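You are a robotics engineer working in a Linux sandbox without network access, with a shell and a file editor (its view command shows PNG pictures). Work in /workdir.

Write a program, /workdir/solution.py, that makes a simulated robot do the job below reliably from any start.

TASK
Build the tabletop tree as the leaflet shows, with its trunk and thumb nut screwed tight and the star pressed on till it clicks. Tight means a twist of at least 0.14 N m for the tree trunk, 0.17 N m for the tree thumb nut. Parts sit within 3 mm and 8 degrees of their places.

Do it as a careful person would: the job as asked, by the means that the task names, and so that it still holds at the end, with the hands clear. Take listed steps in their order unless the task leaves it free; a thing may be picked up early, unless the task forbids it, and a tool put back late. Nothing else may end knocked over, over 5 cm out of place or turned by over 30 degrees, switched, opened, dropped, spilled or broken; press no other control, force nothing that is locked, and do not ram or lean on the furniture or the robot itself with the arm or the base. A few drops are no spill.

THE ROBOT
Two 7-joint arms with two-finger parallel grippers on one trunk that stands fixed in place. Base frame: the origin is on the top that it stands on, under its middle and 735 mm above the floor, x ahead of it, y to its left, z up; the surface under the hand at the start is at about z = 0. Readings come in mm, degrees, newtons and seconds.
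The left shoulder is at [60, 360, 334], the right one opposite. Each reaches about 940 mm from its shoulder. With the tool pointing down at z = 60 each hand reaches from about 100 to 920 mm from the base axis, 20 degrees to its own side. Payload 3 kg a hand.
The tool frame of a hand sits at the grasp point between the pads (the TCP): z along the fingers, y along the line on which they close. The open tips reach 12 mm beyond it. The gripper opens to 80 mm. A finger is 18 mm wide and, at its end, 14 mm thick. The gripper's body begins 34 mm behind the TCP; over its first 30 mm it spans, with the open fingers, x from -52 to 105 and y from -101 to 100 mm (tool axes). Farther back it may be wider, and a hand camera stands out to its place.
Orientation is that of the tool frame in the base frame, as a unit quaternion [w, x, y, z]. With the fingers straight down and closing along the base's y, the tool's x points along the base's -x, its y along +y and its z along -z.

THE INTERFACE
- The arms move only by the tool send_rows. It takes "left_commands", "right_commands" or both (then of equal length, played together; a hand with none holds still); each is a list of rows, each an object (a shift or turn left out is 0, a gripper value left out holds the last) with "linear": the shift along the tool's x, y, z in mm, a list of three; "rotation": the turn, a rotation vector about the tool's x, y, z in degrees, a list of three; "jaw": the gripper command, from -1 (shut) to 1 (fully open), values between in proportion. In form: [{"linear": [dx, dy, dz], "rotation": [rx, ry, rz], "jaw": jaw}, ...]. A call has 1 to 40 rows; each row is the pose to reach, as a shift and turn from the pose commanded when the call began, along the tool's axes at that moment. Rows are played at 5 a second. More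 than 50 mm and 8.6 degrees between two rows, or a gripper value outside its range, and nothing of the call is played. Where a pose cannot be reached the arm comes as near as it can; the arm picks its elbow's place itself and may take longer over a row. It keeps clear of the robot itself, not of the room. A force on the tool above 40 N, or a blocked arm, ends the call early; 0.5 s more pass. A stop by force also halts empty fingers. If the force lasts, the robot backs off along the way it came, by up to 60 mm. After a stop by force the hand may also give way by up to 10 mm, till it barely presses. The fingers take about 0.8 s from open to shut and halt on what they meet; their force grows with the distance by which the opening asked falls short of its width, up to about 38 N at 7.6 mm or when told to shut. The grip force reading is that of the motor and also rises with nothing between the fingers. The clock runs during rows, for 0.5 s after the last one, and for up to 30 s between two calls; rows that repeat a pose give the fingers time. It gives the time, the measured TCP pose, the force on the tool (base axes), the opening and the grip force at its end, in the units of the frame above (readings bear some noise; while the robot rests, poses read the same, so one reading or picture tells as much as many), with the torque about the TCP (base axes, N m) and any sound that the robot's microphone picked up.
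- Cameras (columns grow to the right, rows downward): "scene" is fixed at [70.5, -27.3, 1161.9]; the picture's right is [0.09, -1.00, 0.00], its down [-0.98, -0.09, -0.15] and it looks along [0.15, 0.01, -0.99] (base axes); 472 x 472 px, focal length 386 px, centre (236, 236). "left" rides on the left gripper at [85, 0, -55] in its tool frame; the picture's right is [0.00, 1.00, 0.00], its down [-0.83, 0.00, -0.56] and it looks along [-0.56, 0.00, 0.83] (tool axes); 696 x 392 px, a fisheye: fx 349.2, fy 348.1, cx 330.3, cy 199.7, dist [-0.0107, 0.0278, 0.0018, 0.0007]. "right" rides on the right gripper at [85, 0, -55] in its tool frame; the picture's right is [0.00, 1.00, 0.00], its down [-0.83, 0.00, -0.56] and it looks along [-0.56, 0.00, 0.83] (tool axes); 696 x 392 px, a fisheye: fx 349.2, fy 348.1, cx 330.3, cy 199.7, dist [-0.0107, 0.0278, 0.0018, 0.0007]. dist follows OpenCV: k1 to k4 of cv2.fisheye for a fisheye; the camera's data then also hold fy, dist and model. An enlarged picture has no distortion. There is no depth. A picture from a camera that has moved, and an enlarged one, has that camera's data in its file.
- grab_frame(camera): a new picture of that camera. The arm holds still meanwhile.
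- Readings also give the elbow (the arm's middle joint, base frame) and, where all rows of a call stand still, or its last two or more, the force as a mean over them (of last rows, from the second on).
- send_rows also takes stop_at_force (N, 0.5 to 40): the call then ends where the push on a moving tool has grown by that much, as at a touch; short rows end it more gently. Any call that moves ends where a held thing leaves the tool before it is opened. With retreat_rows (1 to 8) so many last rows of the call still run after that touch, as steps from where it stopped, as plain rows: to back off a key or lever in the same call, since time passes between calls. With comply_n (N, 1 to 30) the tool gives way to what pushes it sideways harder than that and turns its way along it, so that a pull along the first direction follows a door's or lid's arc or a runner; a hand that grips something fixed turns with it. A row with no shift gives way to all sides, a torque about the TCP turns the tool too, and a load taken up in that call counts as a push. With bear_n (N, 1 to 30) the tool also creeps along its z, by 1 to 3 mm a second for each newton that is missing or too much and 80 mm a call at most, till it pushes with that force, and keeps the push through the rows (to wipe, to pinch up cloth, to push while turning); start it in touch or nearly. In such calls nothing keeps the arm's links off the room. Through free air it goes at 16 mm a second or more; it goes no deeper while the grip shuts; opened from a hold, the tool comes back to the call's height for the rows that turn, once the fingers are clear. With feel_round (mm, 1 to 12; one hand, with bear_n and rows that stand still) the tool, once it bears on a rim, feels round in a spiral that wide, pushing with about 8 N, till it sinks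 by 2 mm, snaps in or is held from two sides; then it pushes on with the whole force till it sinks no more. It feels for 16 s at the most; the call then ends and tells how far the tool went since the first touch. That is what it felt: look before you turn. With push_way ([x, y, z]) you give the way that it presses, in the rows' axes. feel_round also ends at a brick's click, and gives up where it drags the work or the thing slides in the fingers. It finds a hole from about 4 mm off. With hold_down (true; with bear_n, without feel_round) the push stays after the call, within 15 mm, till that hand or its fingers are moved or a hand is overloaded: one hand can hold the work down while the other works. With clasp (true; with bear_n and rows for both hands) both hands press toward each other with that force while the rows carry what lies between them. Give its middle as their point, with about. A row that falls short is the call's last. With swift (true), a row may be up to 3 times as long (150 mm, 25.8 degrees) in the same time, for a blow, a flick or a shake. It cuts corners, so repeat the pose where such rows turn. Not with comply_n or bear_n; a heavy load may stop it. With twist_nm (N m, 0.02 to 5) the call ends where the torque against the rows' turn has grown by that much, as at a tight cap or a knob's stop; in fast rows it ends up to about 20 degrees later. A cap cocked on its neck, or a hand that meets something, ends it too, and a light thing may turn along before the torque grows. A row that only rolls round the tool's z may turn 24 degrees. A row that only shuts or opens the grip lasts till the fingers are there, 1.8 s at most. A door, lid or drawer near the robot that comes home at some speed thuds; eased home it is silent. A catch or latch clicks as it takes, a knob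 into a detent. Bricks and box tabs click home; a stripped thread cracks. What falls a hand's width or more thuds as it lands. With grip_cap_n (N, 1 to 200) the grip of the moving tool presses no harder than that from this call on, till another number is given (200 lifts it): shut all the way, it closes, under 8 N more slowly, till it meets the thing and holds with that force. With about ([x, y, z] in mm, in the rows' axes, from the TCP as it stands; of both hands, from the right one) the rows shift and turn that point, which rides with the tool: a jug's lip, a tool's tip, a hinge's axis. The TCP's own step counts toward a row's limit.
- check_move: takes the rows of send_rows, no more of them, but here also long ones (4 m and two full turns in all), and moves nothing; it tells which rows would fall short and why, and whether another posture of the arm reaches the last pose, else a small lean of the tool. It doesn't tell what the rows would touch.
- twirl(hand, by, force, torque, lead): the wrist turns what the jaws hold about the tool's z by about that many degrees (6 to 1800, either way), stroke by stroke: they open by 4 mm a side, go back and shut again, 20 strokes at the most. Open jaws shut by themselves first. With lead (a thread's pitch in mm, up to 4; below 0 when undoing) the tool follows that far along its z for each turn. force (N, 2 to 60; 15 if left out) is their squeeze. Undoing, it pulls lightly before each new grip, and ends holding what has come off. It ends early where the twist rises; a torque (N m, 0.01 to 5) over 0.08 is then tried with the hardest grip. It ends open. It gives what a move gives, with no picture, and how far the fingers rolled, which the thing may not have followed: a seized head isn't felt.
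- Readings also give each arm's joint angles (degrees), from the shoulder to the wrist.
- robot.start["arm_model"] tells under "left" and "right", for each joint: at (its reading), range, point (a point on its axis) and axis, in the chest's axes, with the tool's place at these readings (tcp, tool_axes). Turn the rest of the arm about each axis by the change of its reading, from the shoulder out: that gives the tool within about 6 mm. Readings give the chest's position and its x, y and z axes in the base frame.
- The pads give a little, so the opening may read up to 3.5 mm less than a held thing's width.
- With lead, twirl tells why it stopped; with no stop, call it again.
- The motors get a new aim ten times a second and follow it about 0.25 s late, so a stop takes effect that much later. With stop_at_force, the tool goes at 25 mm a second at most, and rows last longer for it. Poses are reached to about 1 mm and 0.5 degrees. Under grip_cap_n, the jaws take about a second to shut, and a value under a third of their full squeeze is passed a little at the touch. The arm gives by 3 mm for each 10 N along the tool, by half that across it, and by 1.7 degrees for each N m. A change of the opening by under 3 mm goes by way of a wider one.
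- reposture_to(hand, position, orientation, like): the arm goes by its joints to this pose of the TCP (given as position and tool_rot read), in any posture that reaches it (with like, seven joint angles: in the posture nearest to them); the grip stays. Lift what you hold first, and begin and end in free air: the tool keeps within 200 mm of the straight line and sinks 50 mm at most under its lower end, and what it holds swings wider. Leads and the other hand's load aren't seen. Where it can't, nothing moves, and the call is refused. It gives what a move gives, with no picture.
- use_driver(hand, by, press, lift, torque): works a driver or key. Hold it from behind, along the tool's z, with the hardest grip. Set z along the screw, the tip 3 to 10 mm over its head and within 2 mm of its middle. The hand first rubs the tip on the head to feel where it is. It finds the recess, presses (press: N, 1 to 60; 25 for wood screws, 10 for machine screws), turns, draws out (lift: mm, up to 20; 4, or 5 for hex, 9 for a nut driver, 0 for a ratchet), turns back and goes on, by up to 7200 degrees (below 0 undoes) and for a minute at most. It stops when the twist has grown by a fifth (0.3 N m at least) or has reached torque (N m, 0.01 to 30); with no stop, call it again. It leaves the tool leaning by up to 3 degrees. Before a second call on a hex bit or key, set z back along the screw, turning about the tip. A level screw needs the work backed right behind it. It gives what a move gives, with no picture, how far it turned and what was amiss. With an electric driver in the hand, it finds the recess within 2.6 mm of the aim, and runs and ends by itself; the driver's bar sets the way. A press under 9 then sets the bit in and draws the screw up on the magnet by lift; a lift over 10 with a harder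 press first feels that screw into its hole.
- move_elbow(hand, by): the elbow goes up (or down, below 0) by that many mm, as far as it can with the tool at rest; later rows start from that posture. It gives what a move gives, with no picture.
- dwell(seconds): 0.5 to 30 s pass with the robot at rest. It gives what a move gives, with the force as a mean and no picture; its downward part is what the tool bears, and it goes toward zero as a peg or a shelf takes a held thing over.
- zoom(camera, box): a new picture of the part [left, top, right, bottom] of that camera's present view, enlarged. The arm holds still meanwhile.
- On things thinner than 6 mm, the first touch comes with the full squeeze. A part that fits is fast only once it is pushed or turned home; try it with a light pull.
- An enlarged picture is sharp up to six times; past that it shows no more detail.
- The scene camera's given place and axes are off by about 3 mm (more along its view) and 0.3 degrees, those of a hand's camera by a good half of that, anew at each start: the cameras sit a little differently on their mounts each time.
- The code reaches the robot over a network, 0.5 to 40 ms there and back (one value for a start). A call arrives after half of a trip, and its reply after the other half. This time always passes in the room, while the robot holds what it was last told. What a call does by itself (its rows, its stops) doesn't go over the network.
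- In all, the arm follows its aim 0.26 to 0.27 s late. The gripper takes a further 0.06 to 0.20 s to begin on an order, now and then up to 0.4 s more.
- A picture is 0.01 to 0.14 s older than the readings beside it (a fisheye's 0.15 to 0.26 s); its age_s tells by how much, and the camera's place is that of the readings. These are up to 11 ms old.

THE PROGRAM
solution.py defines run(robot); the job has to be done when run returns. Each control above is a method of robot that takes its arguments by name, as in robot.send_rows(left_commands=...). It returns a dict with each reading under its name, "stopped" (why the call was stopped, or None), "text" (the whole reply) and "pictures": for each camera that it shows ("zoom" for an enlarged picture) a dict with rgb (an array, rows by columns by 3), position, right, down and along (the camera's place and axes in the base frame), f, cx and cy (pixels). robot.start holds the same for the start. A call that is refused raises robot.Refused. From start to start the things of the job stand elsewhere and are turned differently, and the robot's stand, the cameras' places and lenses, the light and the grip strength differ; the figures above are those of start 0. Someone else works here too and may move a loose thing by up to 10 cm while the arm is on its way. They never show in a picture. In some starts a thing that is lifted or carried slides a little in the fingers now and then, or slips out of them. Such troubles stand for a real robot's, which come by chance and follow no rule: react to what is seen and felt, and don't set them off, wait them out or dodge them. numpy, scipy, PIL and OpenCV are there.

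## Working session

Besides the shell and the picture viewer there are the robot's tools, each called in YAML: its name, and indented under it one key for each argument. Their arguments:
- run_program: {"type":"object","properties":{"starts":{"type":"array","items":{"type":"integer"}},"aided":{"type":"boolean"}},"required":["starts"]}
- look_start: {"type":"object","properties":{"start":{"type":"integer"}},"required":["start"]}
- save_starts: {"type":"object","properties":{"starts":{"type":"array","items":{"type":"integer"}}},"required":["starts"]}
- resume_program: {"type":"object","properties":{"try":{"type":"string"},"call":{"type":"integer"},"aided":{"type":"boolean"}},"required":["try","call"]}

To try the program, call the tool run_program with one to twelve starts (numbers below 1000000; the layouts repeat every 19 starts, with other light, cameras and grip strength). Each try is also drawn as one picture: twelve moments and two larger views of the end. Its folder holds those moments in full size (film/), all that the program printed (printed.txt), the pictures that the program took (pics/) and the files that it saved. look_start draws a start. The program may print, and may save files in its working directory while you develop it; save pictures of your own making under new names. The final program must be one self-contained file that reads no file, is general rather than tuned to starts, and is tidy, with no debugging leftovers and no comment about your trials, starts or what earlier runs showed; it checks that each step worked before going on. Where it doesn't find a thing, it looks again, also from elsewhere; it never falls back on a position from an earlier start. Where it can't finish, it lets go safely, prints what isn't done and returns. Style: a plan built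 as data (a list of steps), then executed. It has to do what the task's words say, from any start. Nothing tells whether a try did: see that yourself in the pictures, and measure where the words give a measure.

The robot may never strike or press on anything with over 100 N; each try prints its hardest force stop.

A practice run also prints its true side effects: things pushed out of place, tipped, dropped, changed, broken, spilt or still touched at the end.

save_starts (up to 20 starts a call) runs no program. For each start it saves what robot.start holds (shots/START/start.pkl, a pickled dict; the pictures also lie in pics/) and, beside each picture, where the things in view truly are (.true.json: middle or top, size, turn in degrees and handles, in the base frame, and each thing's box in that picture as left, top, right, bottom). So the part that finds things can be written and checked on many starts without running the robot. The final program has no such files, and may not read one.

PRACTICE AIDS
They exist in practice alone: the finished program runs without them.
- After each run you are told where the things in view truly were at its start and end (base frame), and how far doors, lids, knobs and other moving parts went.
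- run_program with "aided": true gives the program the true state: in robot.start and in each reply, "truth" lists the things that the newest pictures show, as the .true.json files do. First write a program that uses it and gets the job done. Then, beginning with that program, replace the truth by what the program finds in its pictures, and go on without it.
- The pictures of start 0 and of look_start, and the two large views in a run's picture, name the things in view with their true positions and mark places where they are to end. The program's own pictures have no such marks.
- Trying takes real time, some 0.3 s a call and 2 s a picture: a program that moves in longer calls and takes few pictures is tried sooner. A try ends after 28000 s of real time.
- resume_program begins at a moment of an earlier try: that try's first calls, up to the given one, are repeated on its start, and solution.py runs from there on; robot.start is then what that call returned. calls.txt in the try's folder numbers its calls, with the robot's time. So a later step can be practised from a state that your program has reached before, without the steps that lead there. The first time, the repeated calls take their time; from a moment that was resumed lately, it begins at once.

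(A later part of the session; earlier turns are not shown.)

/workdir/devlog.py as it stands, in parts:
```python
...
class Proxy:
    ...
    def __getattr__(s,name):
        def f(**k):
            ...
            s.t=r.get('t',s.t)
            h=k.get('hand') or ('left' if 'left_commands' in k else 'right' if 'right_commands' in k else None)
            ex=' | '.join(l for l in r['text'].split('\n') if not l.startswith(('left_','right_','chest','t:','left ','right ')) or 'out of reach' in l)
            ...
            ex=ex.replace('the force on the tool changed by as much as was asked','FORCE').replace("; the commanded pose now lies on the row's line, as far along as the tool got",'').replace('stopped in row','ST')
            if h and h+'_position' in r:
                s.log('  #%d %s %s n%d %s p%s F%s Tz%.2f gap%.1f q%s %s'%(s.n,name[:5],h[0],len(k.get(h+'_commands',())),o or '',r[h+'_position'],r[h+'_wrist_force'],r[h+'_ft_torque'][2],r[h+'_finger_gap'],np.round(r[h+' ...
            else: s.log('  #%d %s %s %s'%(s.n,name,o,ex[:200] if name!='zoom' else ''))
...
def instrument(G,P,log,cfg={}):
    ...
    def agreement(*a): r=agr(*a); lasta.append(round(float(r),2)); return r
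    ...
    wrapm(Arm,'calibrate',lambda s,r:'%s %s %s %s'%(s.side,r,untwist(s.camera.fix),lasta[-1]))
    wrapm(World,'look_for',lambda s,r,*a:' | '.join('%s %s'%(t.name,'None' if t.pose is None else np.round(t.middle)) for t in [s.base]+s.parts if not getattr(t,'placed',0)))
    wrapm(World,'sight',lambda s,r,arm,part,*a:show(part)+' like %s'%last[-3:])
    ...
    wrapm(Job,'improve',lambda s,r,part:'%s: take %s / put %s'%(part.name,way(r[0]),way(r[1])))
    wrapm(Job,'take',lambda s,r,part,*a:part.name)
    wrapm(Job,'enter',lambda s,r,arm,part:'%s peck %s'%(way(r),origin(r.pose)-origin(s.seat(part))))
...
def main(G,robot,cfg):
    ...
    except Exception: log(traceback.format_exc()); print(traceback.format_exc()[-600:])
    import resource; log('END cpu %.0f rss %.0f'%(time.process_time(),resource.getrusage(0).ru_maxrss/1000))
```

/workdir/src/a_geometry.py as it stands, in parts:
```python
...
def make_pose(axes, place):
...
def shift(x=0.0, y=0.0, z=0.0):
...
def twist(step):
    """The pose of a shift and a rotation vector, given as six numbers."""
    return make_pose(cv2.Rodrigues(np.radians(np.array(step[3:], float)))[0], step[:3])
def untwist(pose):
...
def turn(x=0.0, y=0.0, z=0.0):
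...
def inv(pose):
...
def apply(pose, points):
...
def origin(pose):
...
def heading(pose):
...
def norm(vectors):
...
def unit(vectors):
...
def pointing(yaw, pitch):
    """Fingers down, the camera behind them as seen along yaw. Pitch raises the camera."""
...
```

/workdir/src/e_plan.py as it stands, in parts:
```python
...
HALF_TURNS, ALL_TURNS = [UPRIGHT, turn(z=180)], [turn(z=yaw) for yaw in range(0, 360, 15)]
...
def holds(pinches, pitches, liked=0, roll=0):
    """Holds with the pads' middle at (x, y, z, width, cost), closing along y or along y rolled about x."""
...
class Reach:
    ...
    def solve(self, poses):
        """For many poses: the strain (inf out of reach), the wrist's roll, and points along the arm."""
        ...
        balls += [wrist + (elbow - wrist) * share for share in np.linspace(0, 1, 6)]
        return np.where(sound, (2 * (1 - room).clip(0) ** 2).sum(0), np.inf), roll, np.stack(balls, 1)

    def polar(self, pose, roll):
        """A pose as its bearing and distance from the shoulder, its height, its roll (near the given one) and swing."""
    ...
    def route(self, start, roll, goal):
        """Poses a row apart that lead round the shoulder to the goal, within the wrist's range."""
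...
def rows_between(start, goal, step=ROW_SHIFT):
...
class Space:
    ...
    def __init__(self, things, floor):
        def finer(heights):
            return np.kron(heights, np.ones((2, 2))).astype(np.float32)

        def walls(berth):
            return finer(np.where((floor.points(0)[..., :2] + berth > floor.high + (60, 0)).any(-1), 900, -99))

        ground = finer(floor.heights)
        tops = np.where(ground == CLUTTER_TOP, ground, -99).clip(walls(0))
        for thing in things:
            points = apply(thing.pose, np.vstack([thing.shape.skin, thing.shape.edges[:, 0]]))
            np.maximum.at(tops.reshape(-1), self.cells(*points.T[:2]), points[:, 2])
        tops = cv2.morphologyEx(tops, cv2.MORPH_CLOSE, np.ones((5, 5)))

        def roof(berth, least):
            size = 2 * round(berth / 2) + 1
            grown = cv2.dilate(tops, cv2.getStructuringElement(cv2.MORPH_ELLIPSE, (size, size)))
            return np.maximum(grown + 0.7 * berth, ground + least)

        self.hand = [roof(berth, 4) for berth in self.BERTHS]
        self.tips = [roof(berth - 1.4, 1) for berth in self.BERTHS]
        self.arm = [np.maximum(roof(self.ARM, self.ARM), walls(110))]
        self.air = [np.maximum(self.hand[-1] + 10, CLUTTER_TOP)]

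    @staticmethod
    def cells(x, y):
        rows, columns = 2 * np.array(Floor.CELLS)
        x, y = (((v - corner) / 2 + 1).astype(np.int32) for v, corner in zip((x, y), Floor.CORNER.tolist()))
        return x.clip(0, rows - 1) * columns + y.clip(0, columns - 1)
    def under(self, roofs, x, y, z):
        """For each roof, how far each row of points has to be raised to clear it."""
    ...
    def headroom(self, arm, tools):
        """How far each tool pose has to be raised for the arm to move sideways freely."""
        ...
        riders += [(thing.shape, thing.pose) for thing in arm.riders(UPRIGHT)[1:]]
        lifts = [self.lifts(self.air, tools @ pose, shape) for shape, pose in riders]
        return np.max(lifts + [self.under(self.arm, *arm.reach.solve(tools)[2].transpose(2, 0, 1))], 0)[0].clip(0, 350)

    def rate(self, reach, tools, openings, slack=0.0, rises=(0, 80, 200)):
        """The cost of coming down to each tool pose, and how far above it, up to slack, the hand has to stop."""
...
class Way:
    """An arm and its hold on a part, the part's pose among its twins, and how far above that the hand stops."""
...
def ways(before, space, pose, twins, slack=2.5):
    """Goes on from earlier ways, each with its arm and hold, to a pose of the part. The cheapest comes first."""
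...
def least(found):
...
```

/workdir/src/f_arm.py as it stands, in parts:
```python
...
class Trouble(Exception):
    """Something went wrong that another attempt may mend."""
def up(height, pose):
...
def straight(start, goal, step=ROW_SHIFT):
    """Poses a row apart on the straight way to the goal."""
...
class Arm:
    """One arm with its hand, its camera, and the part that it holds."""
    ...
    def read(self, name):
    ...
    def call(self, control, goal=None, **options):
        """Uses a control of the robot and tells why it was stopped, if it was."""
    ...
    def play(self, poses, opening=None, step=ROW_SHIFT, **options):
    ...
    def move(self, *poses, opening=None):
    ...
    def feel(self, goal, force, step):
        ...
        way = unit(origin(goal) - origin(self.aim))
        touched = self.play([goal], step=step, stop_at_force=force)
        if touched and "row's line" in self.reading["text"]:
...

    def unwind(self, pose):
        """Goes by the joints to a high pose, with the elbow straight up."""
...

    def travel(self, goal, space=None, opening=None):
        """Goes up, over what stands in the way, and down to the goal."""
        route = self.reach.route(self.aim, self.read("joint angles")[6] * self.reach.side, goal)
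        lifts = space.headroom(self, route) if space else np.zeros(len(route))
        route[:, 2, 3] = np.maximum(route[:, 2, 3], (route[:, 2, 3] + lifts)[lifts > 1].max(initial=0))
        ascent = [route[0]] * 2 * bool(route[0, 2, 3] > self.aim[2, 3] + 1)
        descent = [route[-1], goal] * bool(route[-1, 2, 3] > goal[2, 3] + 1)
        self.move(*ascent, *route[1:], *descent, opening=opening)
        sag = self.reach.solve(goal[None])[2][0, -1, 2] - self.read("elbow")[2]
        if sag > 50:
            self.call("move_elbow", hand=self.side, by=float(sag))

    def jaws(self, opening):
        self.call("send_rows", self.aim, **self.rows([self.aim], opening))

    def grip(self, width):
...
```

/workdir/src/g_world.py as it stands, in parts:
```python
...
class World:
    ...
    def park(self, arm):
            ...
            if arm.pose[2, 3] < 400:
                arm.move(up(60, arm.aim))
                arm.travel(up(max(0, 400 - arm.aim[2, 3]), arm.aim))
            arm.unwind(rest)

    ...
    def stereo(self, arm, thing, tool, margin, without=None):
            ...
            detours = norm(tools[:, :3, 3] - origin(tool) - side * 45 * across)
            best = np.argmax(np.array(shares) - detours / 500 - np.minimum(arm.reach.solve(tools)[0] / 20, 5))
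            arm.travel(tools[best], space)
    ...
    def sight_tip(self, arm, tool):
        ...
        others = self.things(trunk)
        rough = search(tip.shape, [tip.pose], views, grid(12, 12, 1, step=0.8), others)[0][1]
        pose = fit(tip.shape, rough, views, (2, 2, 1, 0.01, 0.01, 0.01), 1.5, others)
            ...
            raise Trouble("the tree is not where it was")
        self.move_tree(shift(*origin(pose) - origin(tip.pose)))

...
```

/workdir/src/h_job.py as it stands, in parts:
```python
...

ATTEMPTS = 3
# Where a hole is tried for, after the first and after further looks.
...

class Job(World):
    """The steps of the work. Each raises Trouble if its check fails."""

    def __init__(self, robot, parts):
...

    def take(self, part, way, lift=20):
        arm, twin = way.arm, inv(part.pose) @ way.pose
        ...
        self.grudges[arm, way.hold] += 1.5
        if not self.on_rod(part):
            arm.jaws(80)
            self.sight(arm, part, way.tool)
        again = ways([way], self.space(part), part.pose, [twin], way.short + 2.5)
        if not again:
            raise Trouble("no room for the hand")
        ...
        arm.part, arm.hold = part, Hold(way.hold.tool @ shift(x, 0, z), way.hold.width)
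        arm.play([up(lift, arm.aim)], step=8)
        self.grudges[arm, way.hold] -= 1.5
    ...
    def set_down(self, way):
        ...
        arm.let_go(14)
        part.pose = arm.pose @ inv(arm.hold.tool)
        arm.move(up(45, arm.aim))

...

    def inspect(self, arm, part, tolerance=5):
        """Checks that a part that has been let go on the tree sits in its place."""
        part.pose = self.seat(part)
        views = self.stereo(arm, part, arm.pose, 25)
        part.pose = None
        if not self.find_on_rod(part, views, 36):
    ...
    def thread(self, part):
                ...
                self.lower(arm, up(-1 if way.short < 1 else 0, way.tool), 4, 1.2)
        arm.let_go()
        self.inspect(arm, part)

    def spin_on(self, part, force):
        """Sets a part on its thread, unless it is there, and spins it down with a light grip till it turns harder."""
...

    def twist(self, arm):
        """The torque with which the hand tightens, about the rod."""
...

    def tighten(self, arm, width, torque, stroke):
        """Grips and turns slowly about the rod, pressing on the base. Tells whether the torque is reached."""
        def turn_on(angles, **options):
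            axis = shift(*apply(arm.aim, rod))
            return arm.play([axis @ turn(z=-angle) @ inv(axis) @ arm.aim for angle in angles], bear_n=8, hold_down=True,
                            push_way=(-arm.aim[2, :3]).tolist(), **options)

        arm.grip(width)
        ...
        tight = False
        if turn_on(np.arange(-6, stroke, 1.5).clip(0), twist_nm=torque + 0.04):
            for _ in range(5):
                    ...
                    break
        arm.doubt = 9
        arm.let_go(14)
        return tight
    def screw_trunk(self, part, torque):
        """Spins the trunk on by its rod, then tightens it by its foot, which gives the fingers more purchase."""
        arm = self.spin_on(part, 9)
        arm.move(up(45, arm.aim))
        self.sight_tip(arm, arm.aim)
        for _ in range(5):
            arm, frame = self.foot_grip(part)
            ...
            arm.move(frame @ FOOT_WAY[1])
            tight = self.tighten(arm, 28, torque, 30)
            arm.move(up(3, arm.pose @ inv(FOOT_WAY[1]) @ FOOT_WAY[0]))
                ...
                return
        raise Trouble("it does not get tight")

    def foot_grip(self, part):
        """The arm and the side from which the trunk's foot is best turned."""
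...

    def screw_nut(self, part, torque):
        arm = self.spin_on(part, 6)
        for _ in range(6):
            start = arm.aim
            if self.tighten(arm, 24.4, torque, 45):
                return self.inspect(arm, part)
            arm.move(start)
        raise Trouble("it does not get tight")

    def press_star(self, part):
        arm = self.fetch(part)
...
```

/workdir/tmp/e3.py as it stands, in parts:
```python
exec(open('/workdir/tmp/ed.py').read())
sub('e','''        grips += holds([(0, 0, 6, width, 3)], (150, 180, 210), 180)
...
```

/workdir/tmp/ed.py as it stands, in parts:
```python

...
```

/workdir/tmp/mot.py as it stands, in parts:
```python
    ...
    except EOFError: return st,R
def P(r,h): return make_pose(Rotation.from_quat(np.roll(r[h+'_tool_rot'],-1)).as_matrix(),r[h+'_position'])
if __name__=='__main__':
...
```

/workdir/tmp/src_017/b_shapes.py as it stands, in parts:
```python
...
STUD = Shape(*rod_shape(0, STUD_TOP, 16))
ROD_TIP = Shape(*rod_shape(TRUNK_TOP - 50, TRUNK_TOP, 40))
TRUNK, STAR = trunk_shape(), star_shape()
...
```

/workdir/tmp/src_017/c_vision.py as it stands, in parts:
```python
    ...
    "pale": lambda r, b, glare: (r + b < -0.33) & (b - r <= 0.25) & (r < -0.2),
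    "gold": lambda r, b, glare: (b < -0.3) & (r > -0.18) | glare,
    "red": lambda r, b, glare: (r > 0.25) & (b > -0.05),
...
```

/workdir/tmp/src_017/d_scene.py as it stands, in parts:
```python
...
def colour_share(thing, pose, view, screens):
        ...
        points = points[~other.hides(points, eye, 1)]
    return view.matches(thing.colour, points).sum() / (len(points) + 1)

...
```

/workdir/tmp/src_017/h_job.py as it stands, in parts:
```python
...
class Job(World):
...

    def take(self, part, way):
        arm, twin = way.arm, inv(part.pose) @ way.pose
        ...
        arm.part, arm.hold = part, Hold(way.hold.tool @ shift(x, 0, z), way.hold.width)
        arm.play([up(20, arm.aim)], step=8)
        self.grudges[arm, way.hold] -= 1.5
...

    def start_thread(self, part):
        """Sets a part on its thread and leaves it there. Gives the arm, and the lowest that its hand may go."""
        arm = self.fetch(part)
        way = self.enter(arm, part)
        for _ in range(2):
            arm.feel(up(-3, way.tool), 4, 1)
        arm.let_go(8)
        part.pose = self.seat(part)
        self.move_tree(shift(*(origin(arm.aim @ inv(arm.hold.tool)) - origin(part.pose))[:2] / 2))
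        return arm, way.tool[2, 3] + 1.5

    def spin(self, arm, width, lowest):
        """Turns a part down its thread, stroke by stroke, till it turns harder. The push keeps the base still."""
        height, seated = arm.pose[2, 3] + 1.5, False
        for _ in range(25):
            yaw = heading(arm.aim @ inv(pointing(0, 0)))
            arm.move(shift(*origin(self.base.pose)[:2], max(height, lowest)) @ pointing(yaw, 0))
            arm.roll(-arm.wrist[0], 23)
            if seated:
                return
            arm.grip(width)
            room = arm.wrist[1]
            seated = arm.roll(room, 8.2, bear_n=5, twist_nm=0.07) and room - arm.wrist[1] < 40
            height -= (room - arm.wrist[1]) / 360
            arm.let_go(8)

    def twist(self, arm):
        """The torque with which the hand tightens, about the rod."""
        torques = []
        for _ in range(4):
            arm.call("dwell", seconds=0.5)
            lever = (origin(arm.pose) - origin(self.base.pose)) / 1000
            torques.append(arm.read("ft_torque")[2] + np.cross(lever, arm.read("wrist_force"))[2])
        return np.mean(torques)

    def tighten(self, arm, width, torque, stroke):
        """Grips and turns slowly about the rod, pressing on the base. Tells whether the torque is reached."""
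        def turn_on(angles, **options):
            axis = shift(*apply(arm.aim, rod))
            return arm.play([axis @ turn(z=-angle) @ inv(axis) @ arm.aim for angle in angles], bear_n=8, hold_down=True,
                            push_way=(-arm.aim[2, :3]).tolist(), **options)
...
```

View /workdir/tmp/m.png

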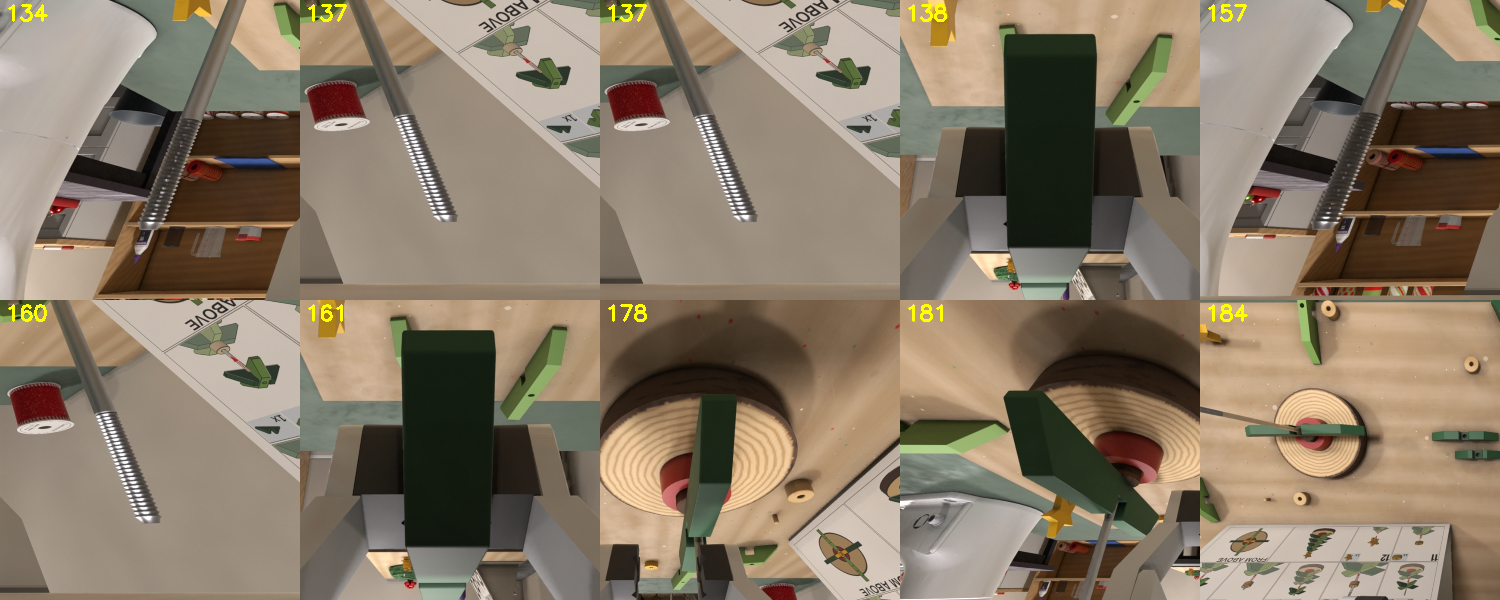

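```bash
cd /workdir && cat > tmp/v1.py <<'E'
exec(open('/workdir/tw.py').read())
R=Run('runs/018_start11'); J=world(11); B=J.parts[2]
J.base.pose=shift(426,-70.5,9)
for p in J.parts[:2]: p.pose=J.seat(p); p.placed=True
for i in (178,181):
    v=R.view(i); v.screens=[Thing(fingers(24),v.tool)]; o=J.things(B); pose=fit(B.shape,J.seat(B),[v],(2,2,3,2,2,3),2.5,o)
    print(i,agreement(B.shape,pose,[v],o),colour_share(B,pose,v,o))
    m=v.mask('dark'); r,b=tint(v.blurred(1.1)); r=r-v.camera.wood[0]; b=b-v.camera.wood[1]
    for q in ((0.72,0.38),(0.72,0.6),(0.65,0.6)) if i==178 else ((0.4,0.4),(0.55,0.55),(0.33,0.4)):
        x,y=int(q[0]*695),int(q[1]*695); print('  ',v.rgb[y,x],round(r[y,x],2),round(b[y,x],2))
for pair in ((134,137),(157,160)):
    V=[R.view(i) for i in pair]
    for L in (50,75):
        sh=Shape(*rod_shape(TRUNK_TOP-L,TRUNK_TOP,40)); P0=J.seat(J.parts[0])
        rough=search(sh,[P0],V,grid(12,12,1,step=0.8))[0]
        for st in (P0,rough[1]):
            p=fit(sh,st,V,(2,2,1,.01,.01,.01),1.5); print(pair,L,origin(p),[round(agreement(sh,p,[v]),2) for v in V],round(rough[0],2),[round(float(sweep(sh,p,v,np.zeros((1,3)))[0]),2) for v in V])
E
python3 tmp/v1.py
```

```text
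178 0.878022139533378 0.5121951219512195
   [172. 140. 108.] 0.03 -0.03
   [148. 119.  89.] 0.04 -0.05
   [84. 65. 47.] 0.06 -0.07
181 0.8255651017647283 0.06896551724137931
   [26. 38. 23.] -0.48 -0.2
   [35. 47. 29.] -0.43 -0.24
   [167. 142. 115.] -0.01 0.01
(134, 137) 50 [426.23 -70.84  34.57] [np.float64(0.83), np.float64(0.71)] 0.4 [0.32, 0.27]
(134, 137) 50 [429.38 -75.4   35.45] [np.float64(0.54), np.float64(0.66)] 0.4 [0.4, 0.36]
(134, 137) 75 [426.23 -70.82  34.56] [np.float64(0.83), np.float64(0.73)] 0.42 [0.31, 0.29]
(134, 137) 75 [429.81 -75.92  35.45] [np.float64(0.59), np.float64(0.69)] 0.42 [0.42, 0.38]
(157, 160) 50 [426.44 -70.61  34.68] [np.float64(0.81), np.float64(0.65)] 0.41 [0.33, 0.3]
(157, 160) 50 [426.44 -70.61  35.79] [np.float64(0.71), np.float64(0.69)] 0.41 [0.38, 0.43]
(157, 160) 75 [426.45 -70.61  34.67] [np.float64(0.82), np.float64(0.67)] 0.41 [0.28, 0.29]
(157, 160) 75 [426.44 -70.6   35.79] [np.float64(0.71), np.float64(0.72)] 0.41 [0.36, 0.42]
```

```bash
cd /workdir && cat > tmp/e4.py <<'E'
exec(open('/workdir/tmp/ed.py').read())
# colour
sub('c','''    "gold": lambda''','''    "green": lambda r, b, glare: (r + b < -0.33) & (r < -0.2),
    "gold": lambda''')
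sub('d','''    return view.matches(thing.colour, points).sum() / (len(points) + 1)''','''    near = 0.42 * view.matches("green", points) * (thing.colour in ("dark", "pale"))
    return np.maximum(view.matches(thing.colour, points), near).sum() / (len(points) + 1)''')
# tip
between('g','        rough = search(tip.shape','        self.move_tree(shift(*origin(pose)','''        tiles = [shift(*tile) @ tip.pose for tile in grid(12, 12, 0, step=6)]
        starts = [tip.pose] + [pose for _, pose in search(tip.shape, tiles, views, grid(3, 3, 0, step=0.75), others)[:6]]
        fits = [fit(tip.shape, start, views, (2, 2, 1, 0.01, 0.01, 0.01), 1.5, others) for start in starts]
        scores = [agreement(tip.shape, pose, views, others) - 0.04 * (index > 0) for index, pose in enumerate(fits)]
        if max(scores) < 0.45:
            raise Trouble("the tree is not where it was")
        pose = fits[np.argmax(scores)]
''')
sub('b','TRUNK_TOP - 50, TRUNK_TOP, 40','TRUNK_TOP - 60, TRUNK_TOP, 45')
# columns
sub('e','''    def polar(self''','''    def wide(self, poses):
        """The poses, moved out to where a hand can pass either shoulder at any height."""
        poses = np.array(poses)
        away = poses[:, :2, 3] - abs(self.shoulder[:2]) * np.c_[np.ones(len(poses)), np.sign(poses[:, 1, 3])]
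        poses[:, :2, 3] += unit(away) * (260 - norm(away)).clip(0)[:, None]
        return poses

    def polar(self''')
between('e','        def finer(heights):','    @staticmethod\n    def cells','''        def finer(heights):
            return np.kron(heights, np.ones((2, 2))).astype(np.float32)

        def walls(berth):
            return finer(np.where((floor.points(0)[..., :2] + berth > floor.high + (60, 0)).any(-1), 900, -99))

        def topped(tops, things):
            for thing in things:
                points = apply(thing.pose, np.vstack([thing.shape.skin, thing.shape.edges[:, 0]]))
                np.maximum.at(tops.reshape(-1), self.cells(*points.T[:2]), points[:, 2])
            return cv2.morphologyEx(tops, cv2.MORPH_CLOSE, np.ones((5, 5)))

        def roof(tops, berth, least):
            size = 2 * round(berth / 2) + 1
            grown = cv2.dilate(tops, cv2.getStructuringElement(cv2.MORPH_ELLIPSE, (size, size)))
            return np.maximum(grown + 0.7 * berth, ground + least)

        ground = finer(floor.heights)
        low = topped(np.where(ground == CLUTTER_TOP, ground, -99), [thing for thing in things if thing.shape is not COLUMN])
        high = topped(np.maximum(low, walls(0)), [thing for thing in things if thing.shape is COLUMN])
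        self.hand = [roof(high, berth, 4) for berth in self.BERTHS]
        self.tips = [roof(high, berth - 1.4, 1) for berth in self.BERTHS]
        self.arm = [np.maximum(roof(high, self.ARM, self.ARM), walls(110))]
        self.hand_air = [np.maximum(roof(low, 18, 4) + 10, CLUTTER_TOP)]
        self.arm_air = [roof(low, self.ARM, self.ARM)]

''')
sub('e','self.lifts(self.air, tools','self.lifts(self.hand_air, tools')
sub('e','''[self.under(self.arm, *arm.reach.solve(tools)[2].transpose(2, 0, 1))], 0)[0].clip(0, 350)''','''[self.under(self.arm_air, *arm.reach.solve(tools)[2].transpose(2, 0, 1))], 0)[0].clip(0)''')
between('f','    def travel(self','        sag = self','''    def travel(self, goal, space=None, opening=None):
        """Goes up, round the shoulders and over what stands in the way, and down to the goal."""
        roll = self.read("joint angles")[6] * self.reach.side
        legs, path = [self.reach.route(self.aim, roll, goal)], [self.aim]
        if rows_between(self.aim, goal) > 3:
            start, end = self.reach.wide([self.aim, goal])
            legs = [np.array([self.aim, *straight(self.aim, start)]), self.reach.wide(self.reach.route(start, roll, end)),
                    np.array([end, *straight(end, goal)])]
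        for leg in legs:
            if rows_between(leg[0], leg[-1]) > 0.01:
                lifts = space.headroom(self, leg) if space else np.zeros(len(leg))
                leg[:, 2, 3] = np.maximum(leg[:, 2, 3], (leg[:, 2, 3] + lifts)[lifts > 1].max(initial=0))
                path += [leg[0]] * 2 * bool(abs(leg[0, 2, 3] - path[-1][2, 3]) > 1) + list(leg[1:])
        self.move(*path[1:], *[path[-1], goal] * bool(rows_between(path[-1], goal) > 0.02 or len(path) < 2), opening=opening)
''')
sub('g','''                arm.move(up(60, arm.aim))
                arm.travel(up(max(0, 400 - arm.aim[2, 3]), arm.aim))
''','''                arm.move(up(40, arm.aim))
                arm.travel(arm.reach.wide([up(max(0, 400 - arm.aim[2, 3]), arm.aim)])[0], self.space())
''')
sub('g','''np.minimum(arm.reach.solve(tools)[0] / 20, 5))''','''np.minimum(costs / 20, 5))''')
sub('g','''            best = np.argmax(np.array(shares)''','''            costs = space.rate(arm.reach, tools, arm.read("finger_gap"), rises=[0])[0]
            best = np.argmax(np.array(shares)''')
# job
sub('h','''

class Job(World):''','''# The tool with its shut fingertips on the base, leaning away from the rod.
STEADYING = [hold for r in (60, 68) for hold in holds([(r, 0, BASE_TOP + 13, 0, 0)], (52, 61), 55)]


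class Job(World):''')
between('h','    def spin_on(self','    def twist(self','''    def start_thread(self, part):
        """Sets a part on its thread and gives it a first turn."""
        arm = self.fetch(part)
        way = self.enter(arm, part)
        for _ in range(2):
            arm.feel(up(-3, way.tool), 4, 1)
        arm.part, part.pose = None, up(arm.pose[2, 3] - way.tool[2, 3], self.seat(part))
        arm.call("twirl", hand=arm.side, by=200, force=20, lead=1)
        self.park(arm)

    @contextlib.contextmanager
    def spun_down(self, part, torque):
        """One hand presses on the base while the other, which is given, spins a part down its thread."""
        space, teams = self.space(part), []
        for arm, helper in (self.arms, self.arms[::-1]):
            sides = [turn(z=yaw * helper.reach.side) for yaw in range(30, 151, 5)]
            presses = ways([Way(hold.cost + self.grudges[helper, hold], helper, hold) for hold in STEADYING],
                           space, shift(*origin(self.base.pose)), sides, 4)
            teams += itertools.product(ways([Way(0, arm, part.holds[0])], space, part.pose, ALL_TURNS), presses[:1])
        if not teams:
            raise Trouble("no room for both hands")
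        grip, press = min(teams, key=lambda team: team[0].cost + team[1].cost)
        arm, helper = grip.arm, press.arm
        self.grudges[helper, press.hold] += 1
        try:
            self.clear_for(helper)
            helper.travel(up(25, press.tool), self.space(), 0)
            if not helper.feel(up(-10, press.tool), 3, 2) or helper.pose[2, 3] > press.tool[2, 3] + 5:
                raise Trouble("the fingers did not find the base")
            helper.bear([helper.aim] * 8, 18)
            arm.travel(up(120, grip.tool), opening=grip.hold.opening)
            self.sight_tip(arm, up(45, grip.tool))
            tool = part.pose @ inv(grip.pose) @ grip.pose @ turn(z=heading(inv(part.pose) @ grip.pose)) @ grip.hold.tool
            arm.move(up(35, tool))
            if arm.feel(tool, 3, 3):
                raise Trouble("the hand met something")
            if not any(arm.call("twirl", hand=arm.side, by=1800, force=20, torque=torque, lead=1) for _ in range(12)):
                raise Trouble("it turns without end")
            if arm.read("finger_gap") < grip.hold.width:
                raise Trouble("it has come off")
            part.pose = self.seat(part)
            yield arm
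        finally:
            self.park(arm)
            self.park(helper)

''')
sub('h',"part.pose @ inv(grip.pose) @ grip.pose @ turn(","part.pose @ turn(")
sub('h','''            return arm.play([axis @ turn(z=-angle) @ inv(axis) @ arm.aim for angle in angles], bear_n=8, hold_down=True,
                            push_way=(-arm.aim[2, :3]).tolist(), **options)
''','''            return arm.bear([axis @ turn(z=-angle) @ inv(axis) @ arm.aim for angle in angles], push, **options)
''')
sub('h','def tighten(self, arm, width, torque, stroke):','def tighten(self, arm, width, torque, stroke, push):')
sub('h','        arm.doubt = 9\n','')
sub('f','''    def unwind(self''','''    def bear(self, poses, force, **options):
        """Moves through poses while pressing down, and keeps pressing. Tells whether something stopped it."""
        stopped = self.play(poses, bear_n=force, hold_down=True, push_way=(-self.aim[2, :3]).tolist(), **options)
        self.doubt = 9
        return stopped

    def unwind(self''')
sub('h','''        arm = self.spin_on(part, 9)
        arm.move(up(45, arm.aim))
        self.sight_tip(arm, arm.aim)
''','''        if not self.on_rod(part):
            self.start_thread(part)
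        with self.spun_down(part, torque):
            pass
''')
sub('h','self.tighten(arm, 28, torque, 30)','self.tighten(arm, 28, torque, 30, 8)')
between('h','    def screw_nut(self','    def press_star','''    def screw_nut(self, part, torque):
        if not self.on_rod(part):
            self.start_thread(part)
        with self.spun_down(part, 0.15) as arm:
            arm.move(arm.aim @ turn(z=-50))
            if not self.tighten(arm, 24.4, torque, 45, 2):
                raise Trouble("it does not get tight")
        self.inspect(arm, part)

''')
sub('h','def take(self, part, way, lift=20):','def take(self, part, way):')
sub('h','arm.play([up(lift, arm.aim)], step=8)','arm.play([up(20, arm.aim)], step=8)')
sub('h','''    def inspect(self, arm, part, tolerance=5):
        """Checks that a part that has been let go on the tree sits in its place."""
        part.pose = self.seat(part)
        views = self.stereo(arm, part, arm.pose, 25)
''','''    def inspect(self, arm, part, tool, tolerance=5):
        """Checks, from near a pose of the tool, that a part that has been let go on the tree sits in its place."""
        part.pose = self.seat(part)
        views = self.stereo(arm, part, tool, 25)
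''')
s=open('/workdir/src/h_job.py').read()
s=s.replace('''        arm.let_go()
        self.inspect(arm, part)''','''        arm.let_go()
        self.inspect(arm, part, arm.pose)''').replace('''                raise Trouble("it does not get tight")
        self.inspect(arm, part)''','''                raise Trouble("it does not get tight")
            tool = arm.pose
        self.inspect(arm, part, tool)''')
open('/workdir/src/h_job.py','w').write(s)
E
python3 tmp/e4.py && cat > tmp/feas5.py <<'E'
exec(open('/workdir/tw.py').read())
for s in range(19):
    J=world(s); out=[]
    for k in (0,13):
        for p in J.parts[:k+1]: p.pose=J.seat(p); p.placed=True
        part=J.parts[k]; space=J.space(part)
        for arm,helper in (J.arms,J.arms[::-1]):
            sides=[turn(z=yaw*helper.reach.side) for yaw in range(30,151,5)]
            pr=ways([Way(h.cost,helper,h) for h in STEADYING],space,shift(*origin(J.base.pose)),sides,4)
            g=ways([Way(0,arm,part.holds[0])],space,part.pose,ALL_TURNS)
            out.append('%s %s g%.1f'%(helper.side[0],'c%.1f y%.0f h%d sh%.1f'%(pr[0].cost,heading(pr[0].pose),STEADYING.index(pr[0].hold),pr[0].short) if pr else None,least(g)))
    print(s,origin(J.base.pose)[:2],' | '.join(out))
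E
python3 tmp/feas5.py
```

```text
0 [ 370. -160.] r c5.1 y-45 h1 sh0.6 g0.0 | l c5.1 y45 h1 sh0.6 g0.0 | r c5.1 y-45 h1 sh0.6 g4.2 | l c5.1 y45 h1 sh0.6 g4.2
1 [370. -60.] r c5.1 y-45 h1 sh0.6 g0.0 | l c5.1 y45 h1 sh0.6 g0.0 | r c5.1 y-45 h1 sh0.6 g4.2 | l c5.1 y45 h1 sh0.6 g4.2
2 [420.  40.] r c5.1 y-45 h1 sh0.6 g0.0 | l c5.1 y45 h1 sh0.6 g0.0 | r c5.1 y-45 h1 sh0.6 g4.2 | l c5.1 y45 h1 sh0.6 g4.2
3 [ 420. -110.] r c5.1 y-45 h1 sh0.6 g0.0 | l c5.1 y45 h1 sh0.6 g0.0 | r c5.1 y-45 h1 sh0.6 g4.2 | l c5.1 y45 h1 sh0.6 g4.2
4 [370. -60.] r c5.1 y-45 h1 sh0.6 g0.0 | l c5.1 y45 h1 sh0.6 g0.0 | r c5.1 y-45 h1 sh0.6 g4.2 | l c5.1 y45 h1 sh0.6 g4.2
5 [370.  40.] r c5.1 y-45 h1 sh0.6 g0.0 | l c5.1 y45 h1 sh0.6 g0.0 | r c5.1 y-45 h1 sh0.6 g4.2 | l c5.1 y45 h1 sh0.6 g4.2
6 [370. -60.] r c5.1 y-45 h1 sh0.6 g0.0 | l c5.1 y45 h1 sh0.6 g0.0 | r c5.1 y-45 h1 sh0.6 g4.2 | l c5.1 y45 h1 sh0.6 g4.2
7 [ 420. -110.] r c5.1 y-45 h1 sh0.6 g0.0 | l c5.1 y45 h1 sh0.6 g0.0 | r c5.1 y-45 h1 sh0.6 g4.2 | l c5.1 y45 h1 sh0.6 g4.2
8 [420. -10.] r c5.1 y-45 h1 sh0.6 g0.0 | l c5.1 y45 h1 sh0.6 g0.0 | r c5.1 y-45 h1 sh0.6 g4.2 | l c5.1 y45 h1 sh0.6 g4.2
9 [ 420. -110.] r c5.1 y-45 h1 sh0.6 g0.0 | l c5.1 y45 h1 sh0.6 g0.0 | r c5.1 y-45 h1 sh0.6 g4.2 | l c5.1 y45 h1 sh0.6 g4.2
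10 [ 420. -110.] r c5.1 y-45 h1 sh0.6 g0.0 | l c5.1 y45 h1 sh0.6 g0.0 | r c5.1 y-45 h1 sh0.6 g4.2 | l c5.1 y45 h1 sh0.6 g4.2
11 [420. -60.] r c5.1 y-45 h1 sh0.6 g0.0 | l c5.1 y45 h1 sh0.6 g0.0 | r c5.1 y-45 h1 sh0.6 g4.2 | l c5.1 y45 h1 sh0.6 g4.2
12 [420.  40.] r c5.1 y-45 h1 sh0.6 g0.0 | l c5.1 y45 h1 sh0.6 g0.0 | r c5.1 y-45 h1 sh0.6 g4.2 | l c5.1 y45 h1 sh0.6 g4.2
13 [420. -60.] r c5.1 y-45 h1 sh0.6 g0.0 | l c5.1 y45 h1 sh0.6 g0.0 | r c5.1 y-45 h1 sh0.6 g4.2 | l c5.1 y45 h1 sh0.6 g4.2
14 [370.  40.] r c5.1 y-45 h1 sh0.6 g0.0 | l c5.1 y45 h1 sh0.6 g0.0 | r c5.1 y-45 h1 sh0.6 g4.2 | l c5.1 y45 h1 sh0.6 g4.2
15 [420. -60.] r c5.1 y-45 h1 sh0.6 g0.0 | l c5.1 y45 h1 sh0.6 g0.0 | r c5.1 y-45 h1 sh0.6 g4.2 | l c5.1 y45 h1 sh0.6 g4.2
16 [ 420. -110.] r c5.1 y-45 h1 sh0.6 g0.0 | l c5.1 y45 h1 sh0.6 g0.0 | r c5.1 y-45 h1 sh0.6 g4.2 | l c5.1 y45 h1 sh0.6 g4.2
17 [ 370. -110.] r c5.1 y-45 h1 sh0.6 g0.0 | l c5.1 y45 h1 sh0.6 g0.0 | r c5.1 y-45 h1 sh0.6 g4.2 | l c5.1 y45 h1 sh0.6 g4.2
18 [ 370. -160.] r c5.1 y-45 h1 sh0.6 g0.0 | l c5.1 y45 h1 sh0.6 g0.0 | r c5.1 y-45 h1 sh0.6 g4.2 | l c5.1 y45 h1 sh0.6 g4.2
```

```bash
cd /workdir && cat > tmp/e5.py <<'E'
exec(open('/workdir/tmp/ed.py').read())
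sub('h','for yaw in range(30, 151, 5)]','for yaw in sorted(range(30, 151, 5), key=lambda yaw: abs(yaw - 95))]')
sub('h','''                           space, shift(*origin(self.base.pose)), sides, 4)''','''                           self.space(self.base), shift(*origin(self.base.pose)), sides, 1)''')
sub('h','self.sight_tip(arm, up(45, grip.tool))','self.sight_tip(arm, up(65, grip.tool))')
sub('h','''            yield arm
''','''            arm.travel(up(arm.pose[2, 3] - tool[2, 3], tool))
            yield arm
''')
sub('h','''            arm.move(arm.aim @ turn(z=-50))
''','')
sub('e','''        return np.where(sound, (2 * (1 - room).clip(0) ** 2).sum(0), np.inf), roll, np.stack(balls, 1)''','''        strain = (2 * (1 - room).clip(0) ** 2).sum(0) + abs(roll - self.rolls.mean()) / 600
        return np.where(sound, strain, np.inf), roll, np.stack(balls, 1)''')
s=open('/workdir/tmp/feas5.py').read().replace("range(30,151,5)","sorted(range(30,151,5),key=lambda y:abs(y-95))").replace("space,shift(*origin(J.base.pose)),sides,4","J.space(J.base),shift(*origin(J.base.pose)),sides,1").replace("range(19)","(0,2,3,5,13,18)")
open('/workdir/tmp/feas5.py','w').write(s)
s=open('/workdir/devlog.py').read().replace("lambda s,r,part,*a:part.name)","lambda s,r,part,*a,**k:part.name)")
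open('/workdir/devlog.py','w').write(s)
E
python3 tmp/e5.py; python3 tmp/feas5.py
cat > tmp/mock.py <<'E'
"""dry run with a perfect kinematic robot and no vision: catches python errors"""
exec(open('/workdir/tw.py').read())
class Mock:
    class Refused(Exception): pass
    def __init__(s): s.start=st; s.r={k:v for k,v in st.items() if k!='pictures'}; s.P={}; s.rows=0; s.calls=0; s.J=None; s.minair=[]
    def out(s,h,P,stopped=None):
        s.calls+=1; s.P[h]=P; a=s.J.arms[h=='right']; r=dict(s.r); r[h+'_position']=origin(P).tolist(); r[h+'_tool_rot']=np.roll(Rotation.from_matrix(P[:3,:3]).as_quat(),1).tolist()
        strain,roll,balls=a.reach.solve(P[None]); q=list(r[h+'_joint angles']); q[6]=roll[0]*a.reach.side; q[2]=0; r[h+'_joint angles']=q; r[h+'_elbow']=balls[0,-1].tolist(); r[h+'_wrist_force']=[0,0,0]; r[h+'_ft_torque']=[0,0,0.3]
        r['stopped']=stopped; r['text']='click'; s.r=r; return r
    def pose(s,h): return s.P.get(h,s.J.arms[h=='right'].pose)
    def send_rows(s,**k):
        h='left' if 'left_commands' in k else 'right'; R=k[h+'_commands']; P0=s.pose(h); assert 0<len(R)<=40; prev=P0; s.rows+=len(R); a=s.J.arms[h=='right']
        Ps=np.array([P0@twist(r['linear']+r['rotation']) for r in R])
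        for P in Ps:
            d=untwist(inv(prev)@P); assert norm(d[:3])<50 and norm(d[3:])<8.6,d; prev=P
        bad=np.isinf(a.reach.solve(Ps)[0])
        if bad.any(): print('   unreachable',h,bad.sum(),'of',len(R),origin(Ps[bad][0]),sys._getframe(4).f_code.co_name,sys._getframe(5).f_code.co_name)
        if 'jaw' in R[-1]:
            g=(R[-1]['jaw']+1)*40; f=sys._getframe(3); s.r[h+'_finger_gap']=f.f_locals['width'] if f.f_code.co_name=='grip' else g
        stop='x' if 'twist_nm' in k or (k.get('stop_at_force') and s.r[h+'_finger_gap']==0) else None
        return s.out(h,prev,stop)
    def reposture_to(s,hand,position,orientation,like): s.rows+=30; return s.out(hand,make_pose(Rotation.from_quat(np.roll(orientation,-1)).as_matrix(),position))
    def twirl(s,hand,**k): s.r[hand+'_finger_gap']+=8; return s.out(hand,s.pose(hand),'hard')
    def dwell(s,seconds): return dict(s.r,stopped=None)
    def move_elbow(s,hand,by): return s.out(hand,s.pose(hand))
Arm.look=lambda *a:None
World.sight=lambda s,arm,part,tool:s.stereo(arm,part,tool,12)
World.sight_tip=lambda s,arm,tool:s.stereo(arm,Thing(ROD_TIP if s.on_rod(s.parts[0]) else STUD,s.seat(s.parts[0])),tool,14,s.parts[0])
World.sight_held=lambda *a:None
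def fr(s,part,*a): part.pose=s.seat(part); return True
World.find_on_rod=fr
World.look_for=lambda *a:print('   look_for')
for n in sys.argv[1:]:
    W=world(int(n)); plan=make_plan(); M=Mock(); J=M.J=Job(M,[p[1] for p in plan]); J.floor,J.fixtures,J.base=W.floor,W.fixtures,W.base
    for a,b in zip(J.parts,W.parts): a.pose=b.pose
    if n=='17': p=J.parts[11]; p.pose=shift(139,63,0)@turn(z=-78)@p.rests[1]
    t0=time.time(); print('layout',n)
    for step in plan:
        if not J.carry_out(*step): print('FAILED',step[1].name); step[1].placed=True; step[1].pose=J.seat(step[1])
    J.withdraw(); print('  rows',M.rows,'calls',M.calls,'cpu %.0f'%(time.time()-t0),flush=True)
E
(python3 tmp/mock.py 0 16 > tmp/f1.txt 2>&1 &  python3 tmp/mock.py 17 2 > tmp/f2.txt 2>&1; wait); cat tmp/f1.txt tmp/f2.txt | cut -c1-160
```

```text
0 [ 370. -160.] r c0.2 y-30 h0 sh0.0 g0.0 | l c0.3 y30 h0 sh0.0 g0.0 | r c0.8 y-45 h2 sh0.0 g4.2 | l c0.8 y45 h2 sh0.0 g4.2
2 [420.  40.] r c0.3 y-30 h0 sh0.0 g0.0 | l c0.3 y30 h0 sh0.0 g0.0 | r c0.8 y-45 h2 sh0.0 g4.2 | l c0.8 y45 h2 sh0.0 g4.2
3 [ 420. -110.] r c0.2 y-30 h0 sh0.0 g0.0 | l c0.3 y35 h2 sh0.0 g0.0 | r c0.8 y-45 h2 sh0.0 g4.2 | l c0.8 y45 h2 sh0.0 g4.2
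5 [370.  40.] r c0.3 y-30 h0 sh0.0 g0.0 | l c0.3 y30 h0 sh0.0 g0.0 | r c0.8 y-45 h2 sh0.0 g4.2 | l c0.8 y45 h2 sh0.0 g4.2
13 [420. -60.] r c0.3 y-30 h0 sh0.0 g0.0 | l c0.3 y30 h0 sh0.0 g0.0 | r c0.8 y-45 h2 sh0.0 g4.2 | l c0.8 y45 h2 sh0.0 g4.2
18 [ 370. -160.] r c0.2 y-30 h0 sh0.0 g0.0 | l c0.3 y30 h0 sh0.0 g0.0 | r c0.8 y-45 h2 sh0.0 g4.2 | l c0.8 y45 h2 sh0.0 g4.2
layout 0
   unreachable left 5 of 16 [362.96 270.23 296.59] travel stereo
   unreachable right 2 of 9 [ 363.16 -255.99  223.02] travel stereo
   unreachable left 8 of 31 [ 279.84 -425.62  108.25] travel set_down
shortest pale bough: no way to take it
   look_for
shortest pale bough: no way to take it
   look_for
shortest pale bough: no way to take it
FAILED shortest pale bough
  rows 2891 calls 350 cpu 176
layout 16
   unreachable left 3 of 17 [367.74 187.8  246.17] travel stereo
long pale bough: no way to take it
   look_for
long pale bough: no way to take it
   look_for
long pale bough: no way to take it
FAILED long pale bough
  rows 2710 calls 337 cpu 145
layout 17
   unreachable right 1 of 15 [ 361.55 -416.36  224.56] travel stereo
   unreachable right 2 of 15 [ 339.87 -419.17  224.56] travel stereo
short pale bough: no way to take it
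   look_for
short pale bough: no way to take it
   look_for
short pale bough: no way to take it
FAILED short pale bough
  rows 2924 calls 354 cpu 174
layout 2
  rows 2916 calls 356 cpu 126
```

```bash
cd /workdir && cat > tmp/e6.py <<'E'
exec(open('/workdir/tmp/ed.py').read())
sub('h','for yaw in sorted(range(30, 151, 5), key=lambda yaw: abs(yaw - 95))]','for yaw in range(45, 136, 5)]')
sub('h','        part.pose = arm.pose @ inv(arm.hold.tool)\n        arm.move(up(45','        part.pose = way.pose\n        arm.move(up(45')
sub('e','''        poses[:, :2, 3] += unit(away) * (260 - norm(away)).clip(0)[:, None]
''','''        way = unit(unit(away) + 0.8 * unit(self.shoulder[:2] - poses[:, :2, 3]))
        along = (away * way).sum(1)
        poses[:, :2, 3] += way * (np.sqrt(along ** 2 + (260 ** 2 - norm(away) ** 2).clip(0)) - along)[:, None]
''')
s=open('/workdir/tmp/mock.py').read()
s=s.replace("class Mock:","import inspect,textwrap\nexec(open('/workdir/src/e_plan.py').read().split('    def solve(self, poses):')[1].split('    def wide')[0].join(['class R2(Reach):\\n    def solve(self, poses):','']).replace('return np.where(sound, strain, np.inf), roll, np.stack(balls, 1)','return room'))\nclass Mock:")
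s=s.replace("origin(Ps[bad][0]),","origin(Ps[bad][0]).round(),R2.solve(a.reach,Ps[bad]).min(1).round(1),'from',origin(P0).round(),'to',origin(Ps[-1]).round(),")
open('/workdir/tmp/mock.py','w').write(s)
E
python3 tmp/e6.py; (python3 tmp/mock.py 0 16 3 > tmp/f1.txt 2>&1 &  python3 tmp/mock.py 17 1 > tmp/f2.txt 2>&1; wait); cat tmp/f1.txt tmp/f2.txt | cut -c1-190
```

```text
layout 0
   unreachable left 5 of 16 [363. 270. 297.] [-0.6  9.5  1.7  5.8  1.5  4.6  8.3] from [330. 400. 700.] to [355. 197.  95.] travel stereo
   unreachable right 2 of 9 [ 363. -256.  223.] [-0.1  9.4  2.4  6.1  1.9  9.6  4.8] from [ 330. -184.  266.] to [ 350. -485.   95.] travel stereo
  rows 2942 calls 365 cpu 152
layout 16
   unreachable left 3 of 17 [368. 188. 246.] [-0.2  9.5  1.6  6.6  1.6  5.7  8.4] from [330. 400. 700.] to [343. 107.  95.] travel stereo
  rows 2897 calls 358 cpu 108
layout 3
  rows 3233 calls 407 cpu 164
layout 17
   unreachable right 1 of 15 [ 362. -416.  225.] [-0.   9.4  2.8  5.8  1.8 10.6  4.4] from [ 330. -400.  700.] to [ 370. -421.   95.] travel stereo
   unreachable right 2 of 15 [ 340. -419.  225.] [-0.1  9.4  2.8  5.5  1.8 11.1  3.3] from [ 330. -400.  700.] to [ 342. -425.   95.] travel stereo
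  rows 2997 calls 369 cpu 147
layout 1
  rows 3355 calls 413 cpu 181
```

```bash
cd /workdir && cat > tmp/e7.py <<'E'
exec(open('/workdir/tmp/ed.py').read())
between('e','    def route(self','def rows_between','''    def route(self, start, roll, goal):
        """Poses a row apart that lead round the shoulder to the goal, within the joints' ranges."""
        def poses(count, bow=0):
            steps = np.linspace(*ends, count + 1)
            steps[:, 1] += bow * np.sin(np.linspace(0, np.pi, count + 1))
            return np.array([shift(*self.shoulder[:2], z) @ turn(z=bearing) @ shift(distance) @ turn(z=spin) @ turn(*swing)
                             @ pointing(0, 0) for bearing, distance, z, spin, *swing in steps])

        ends = self.polar(start, roll), self.polar(goal, self.solve(goal[None])[1][0])
        rough = poses(20)
        count = int(20 * max(rows_between(a, b) for a, b in zip(rough, rough[1:]))) + 1
        routes = (poses(count, bow) for bow in (0, 40, 80)[:1 + 2 * (count > 4)])
        return min(routes, key=lambda route: self.solve(route)[0].clip(1.5, 9).sum().round())


''')
E
python3 tmp/e7.py; (python3 tmp/mock.py 0 > tmp/f1.txt 2>&1 &  python3 tmp/mock.py 17 > tmp/f2.txt 2>&1; wait); cat tmp/f1.txt tmp/f2.txt | cut -c1-190; sed -i 's/^ATTEMPTS = 3/ATTEMPTS = 2/' src/h_job.py; python3 build.py script=tmp/x3.py; rm -f tmp/live/*
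```

```text
layout 0
   unreachable left 1 of 21 [373. 204. 135.] [-0.1  9.4  1.7  7.1  1.5  4.7 10.3] from [330. 400. 700.] to [355. 197.  95.] travel stereo
  rows 2955 calls 365 cpu 161
layout 17
  rows 2997 calls 369 cpu 155
1815 lines
```

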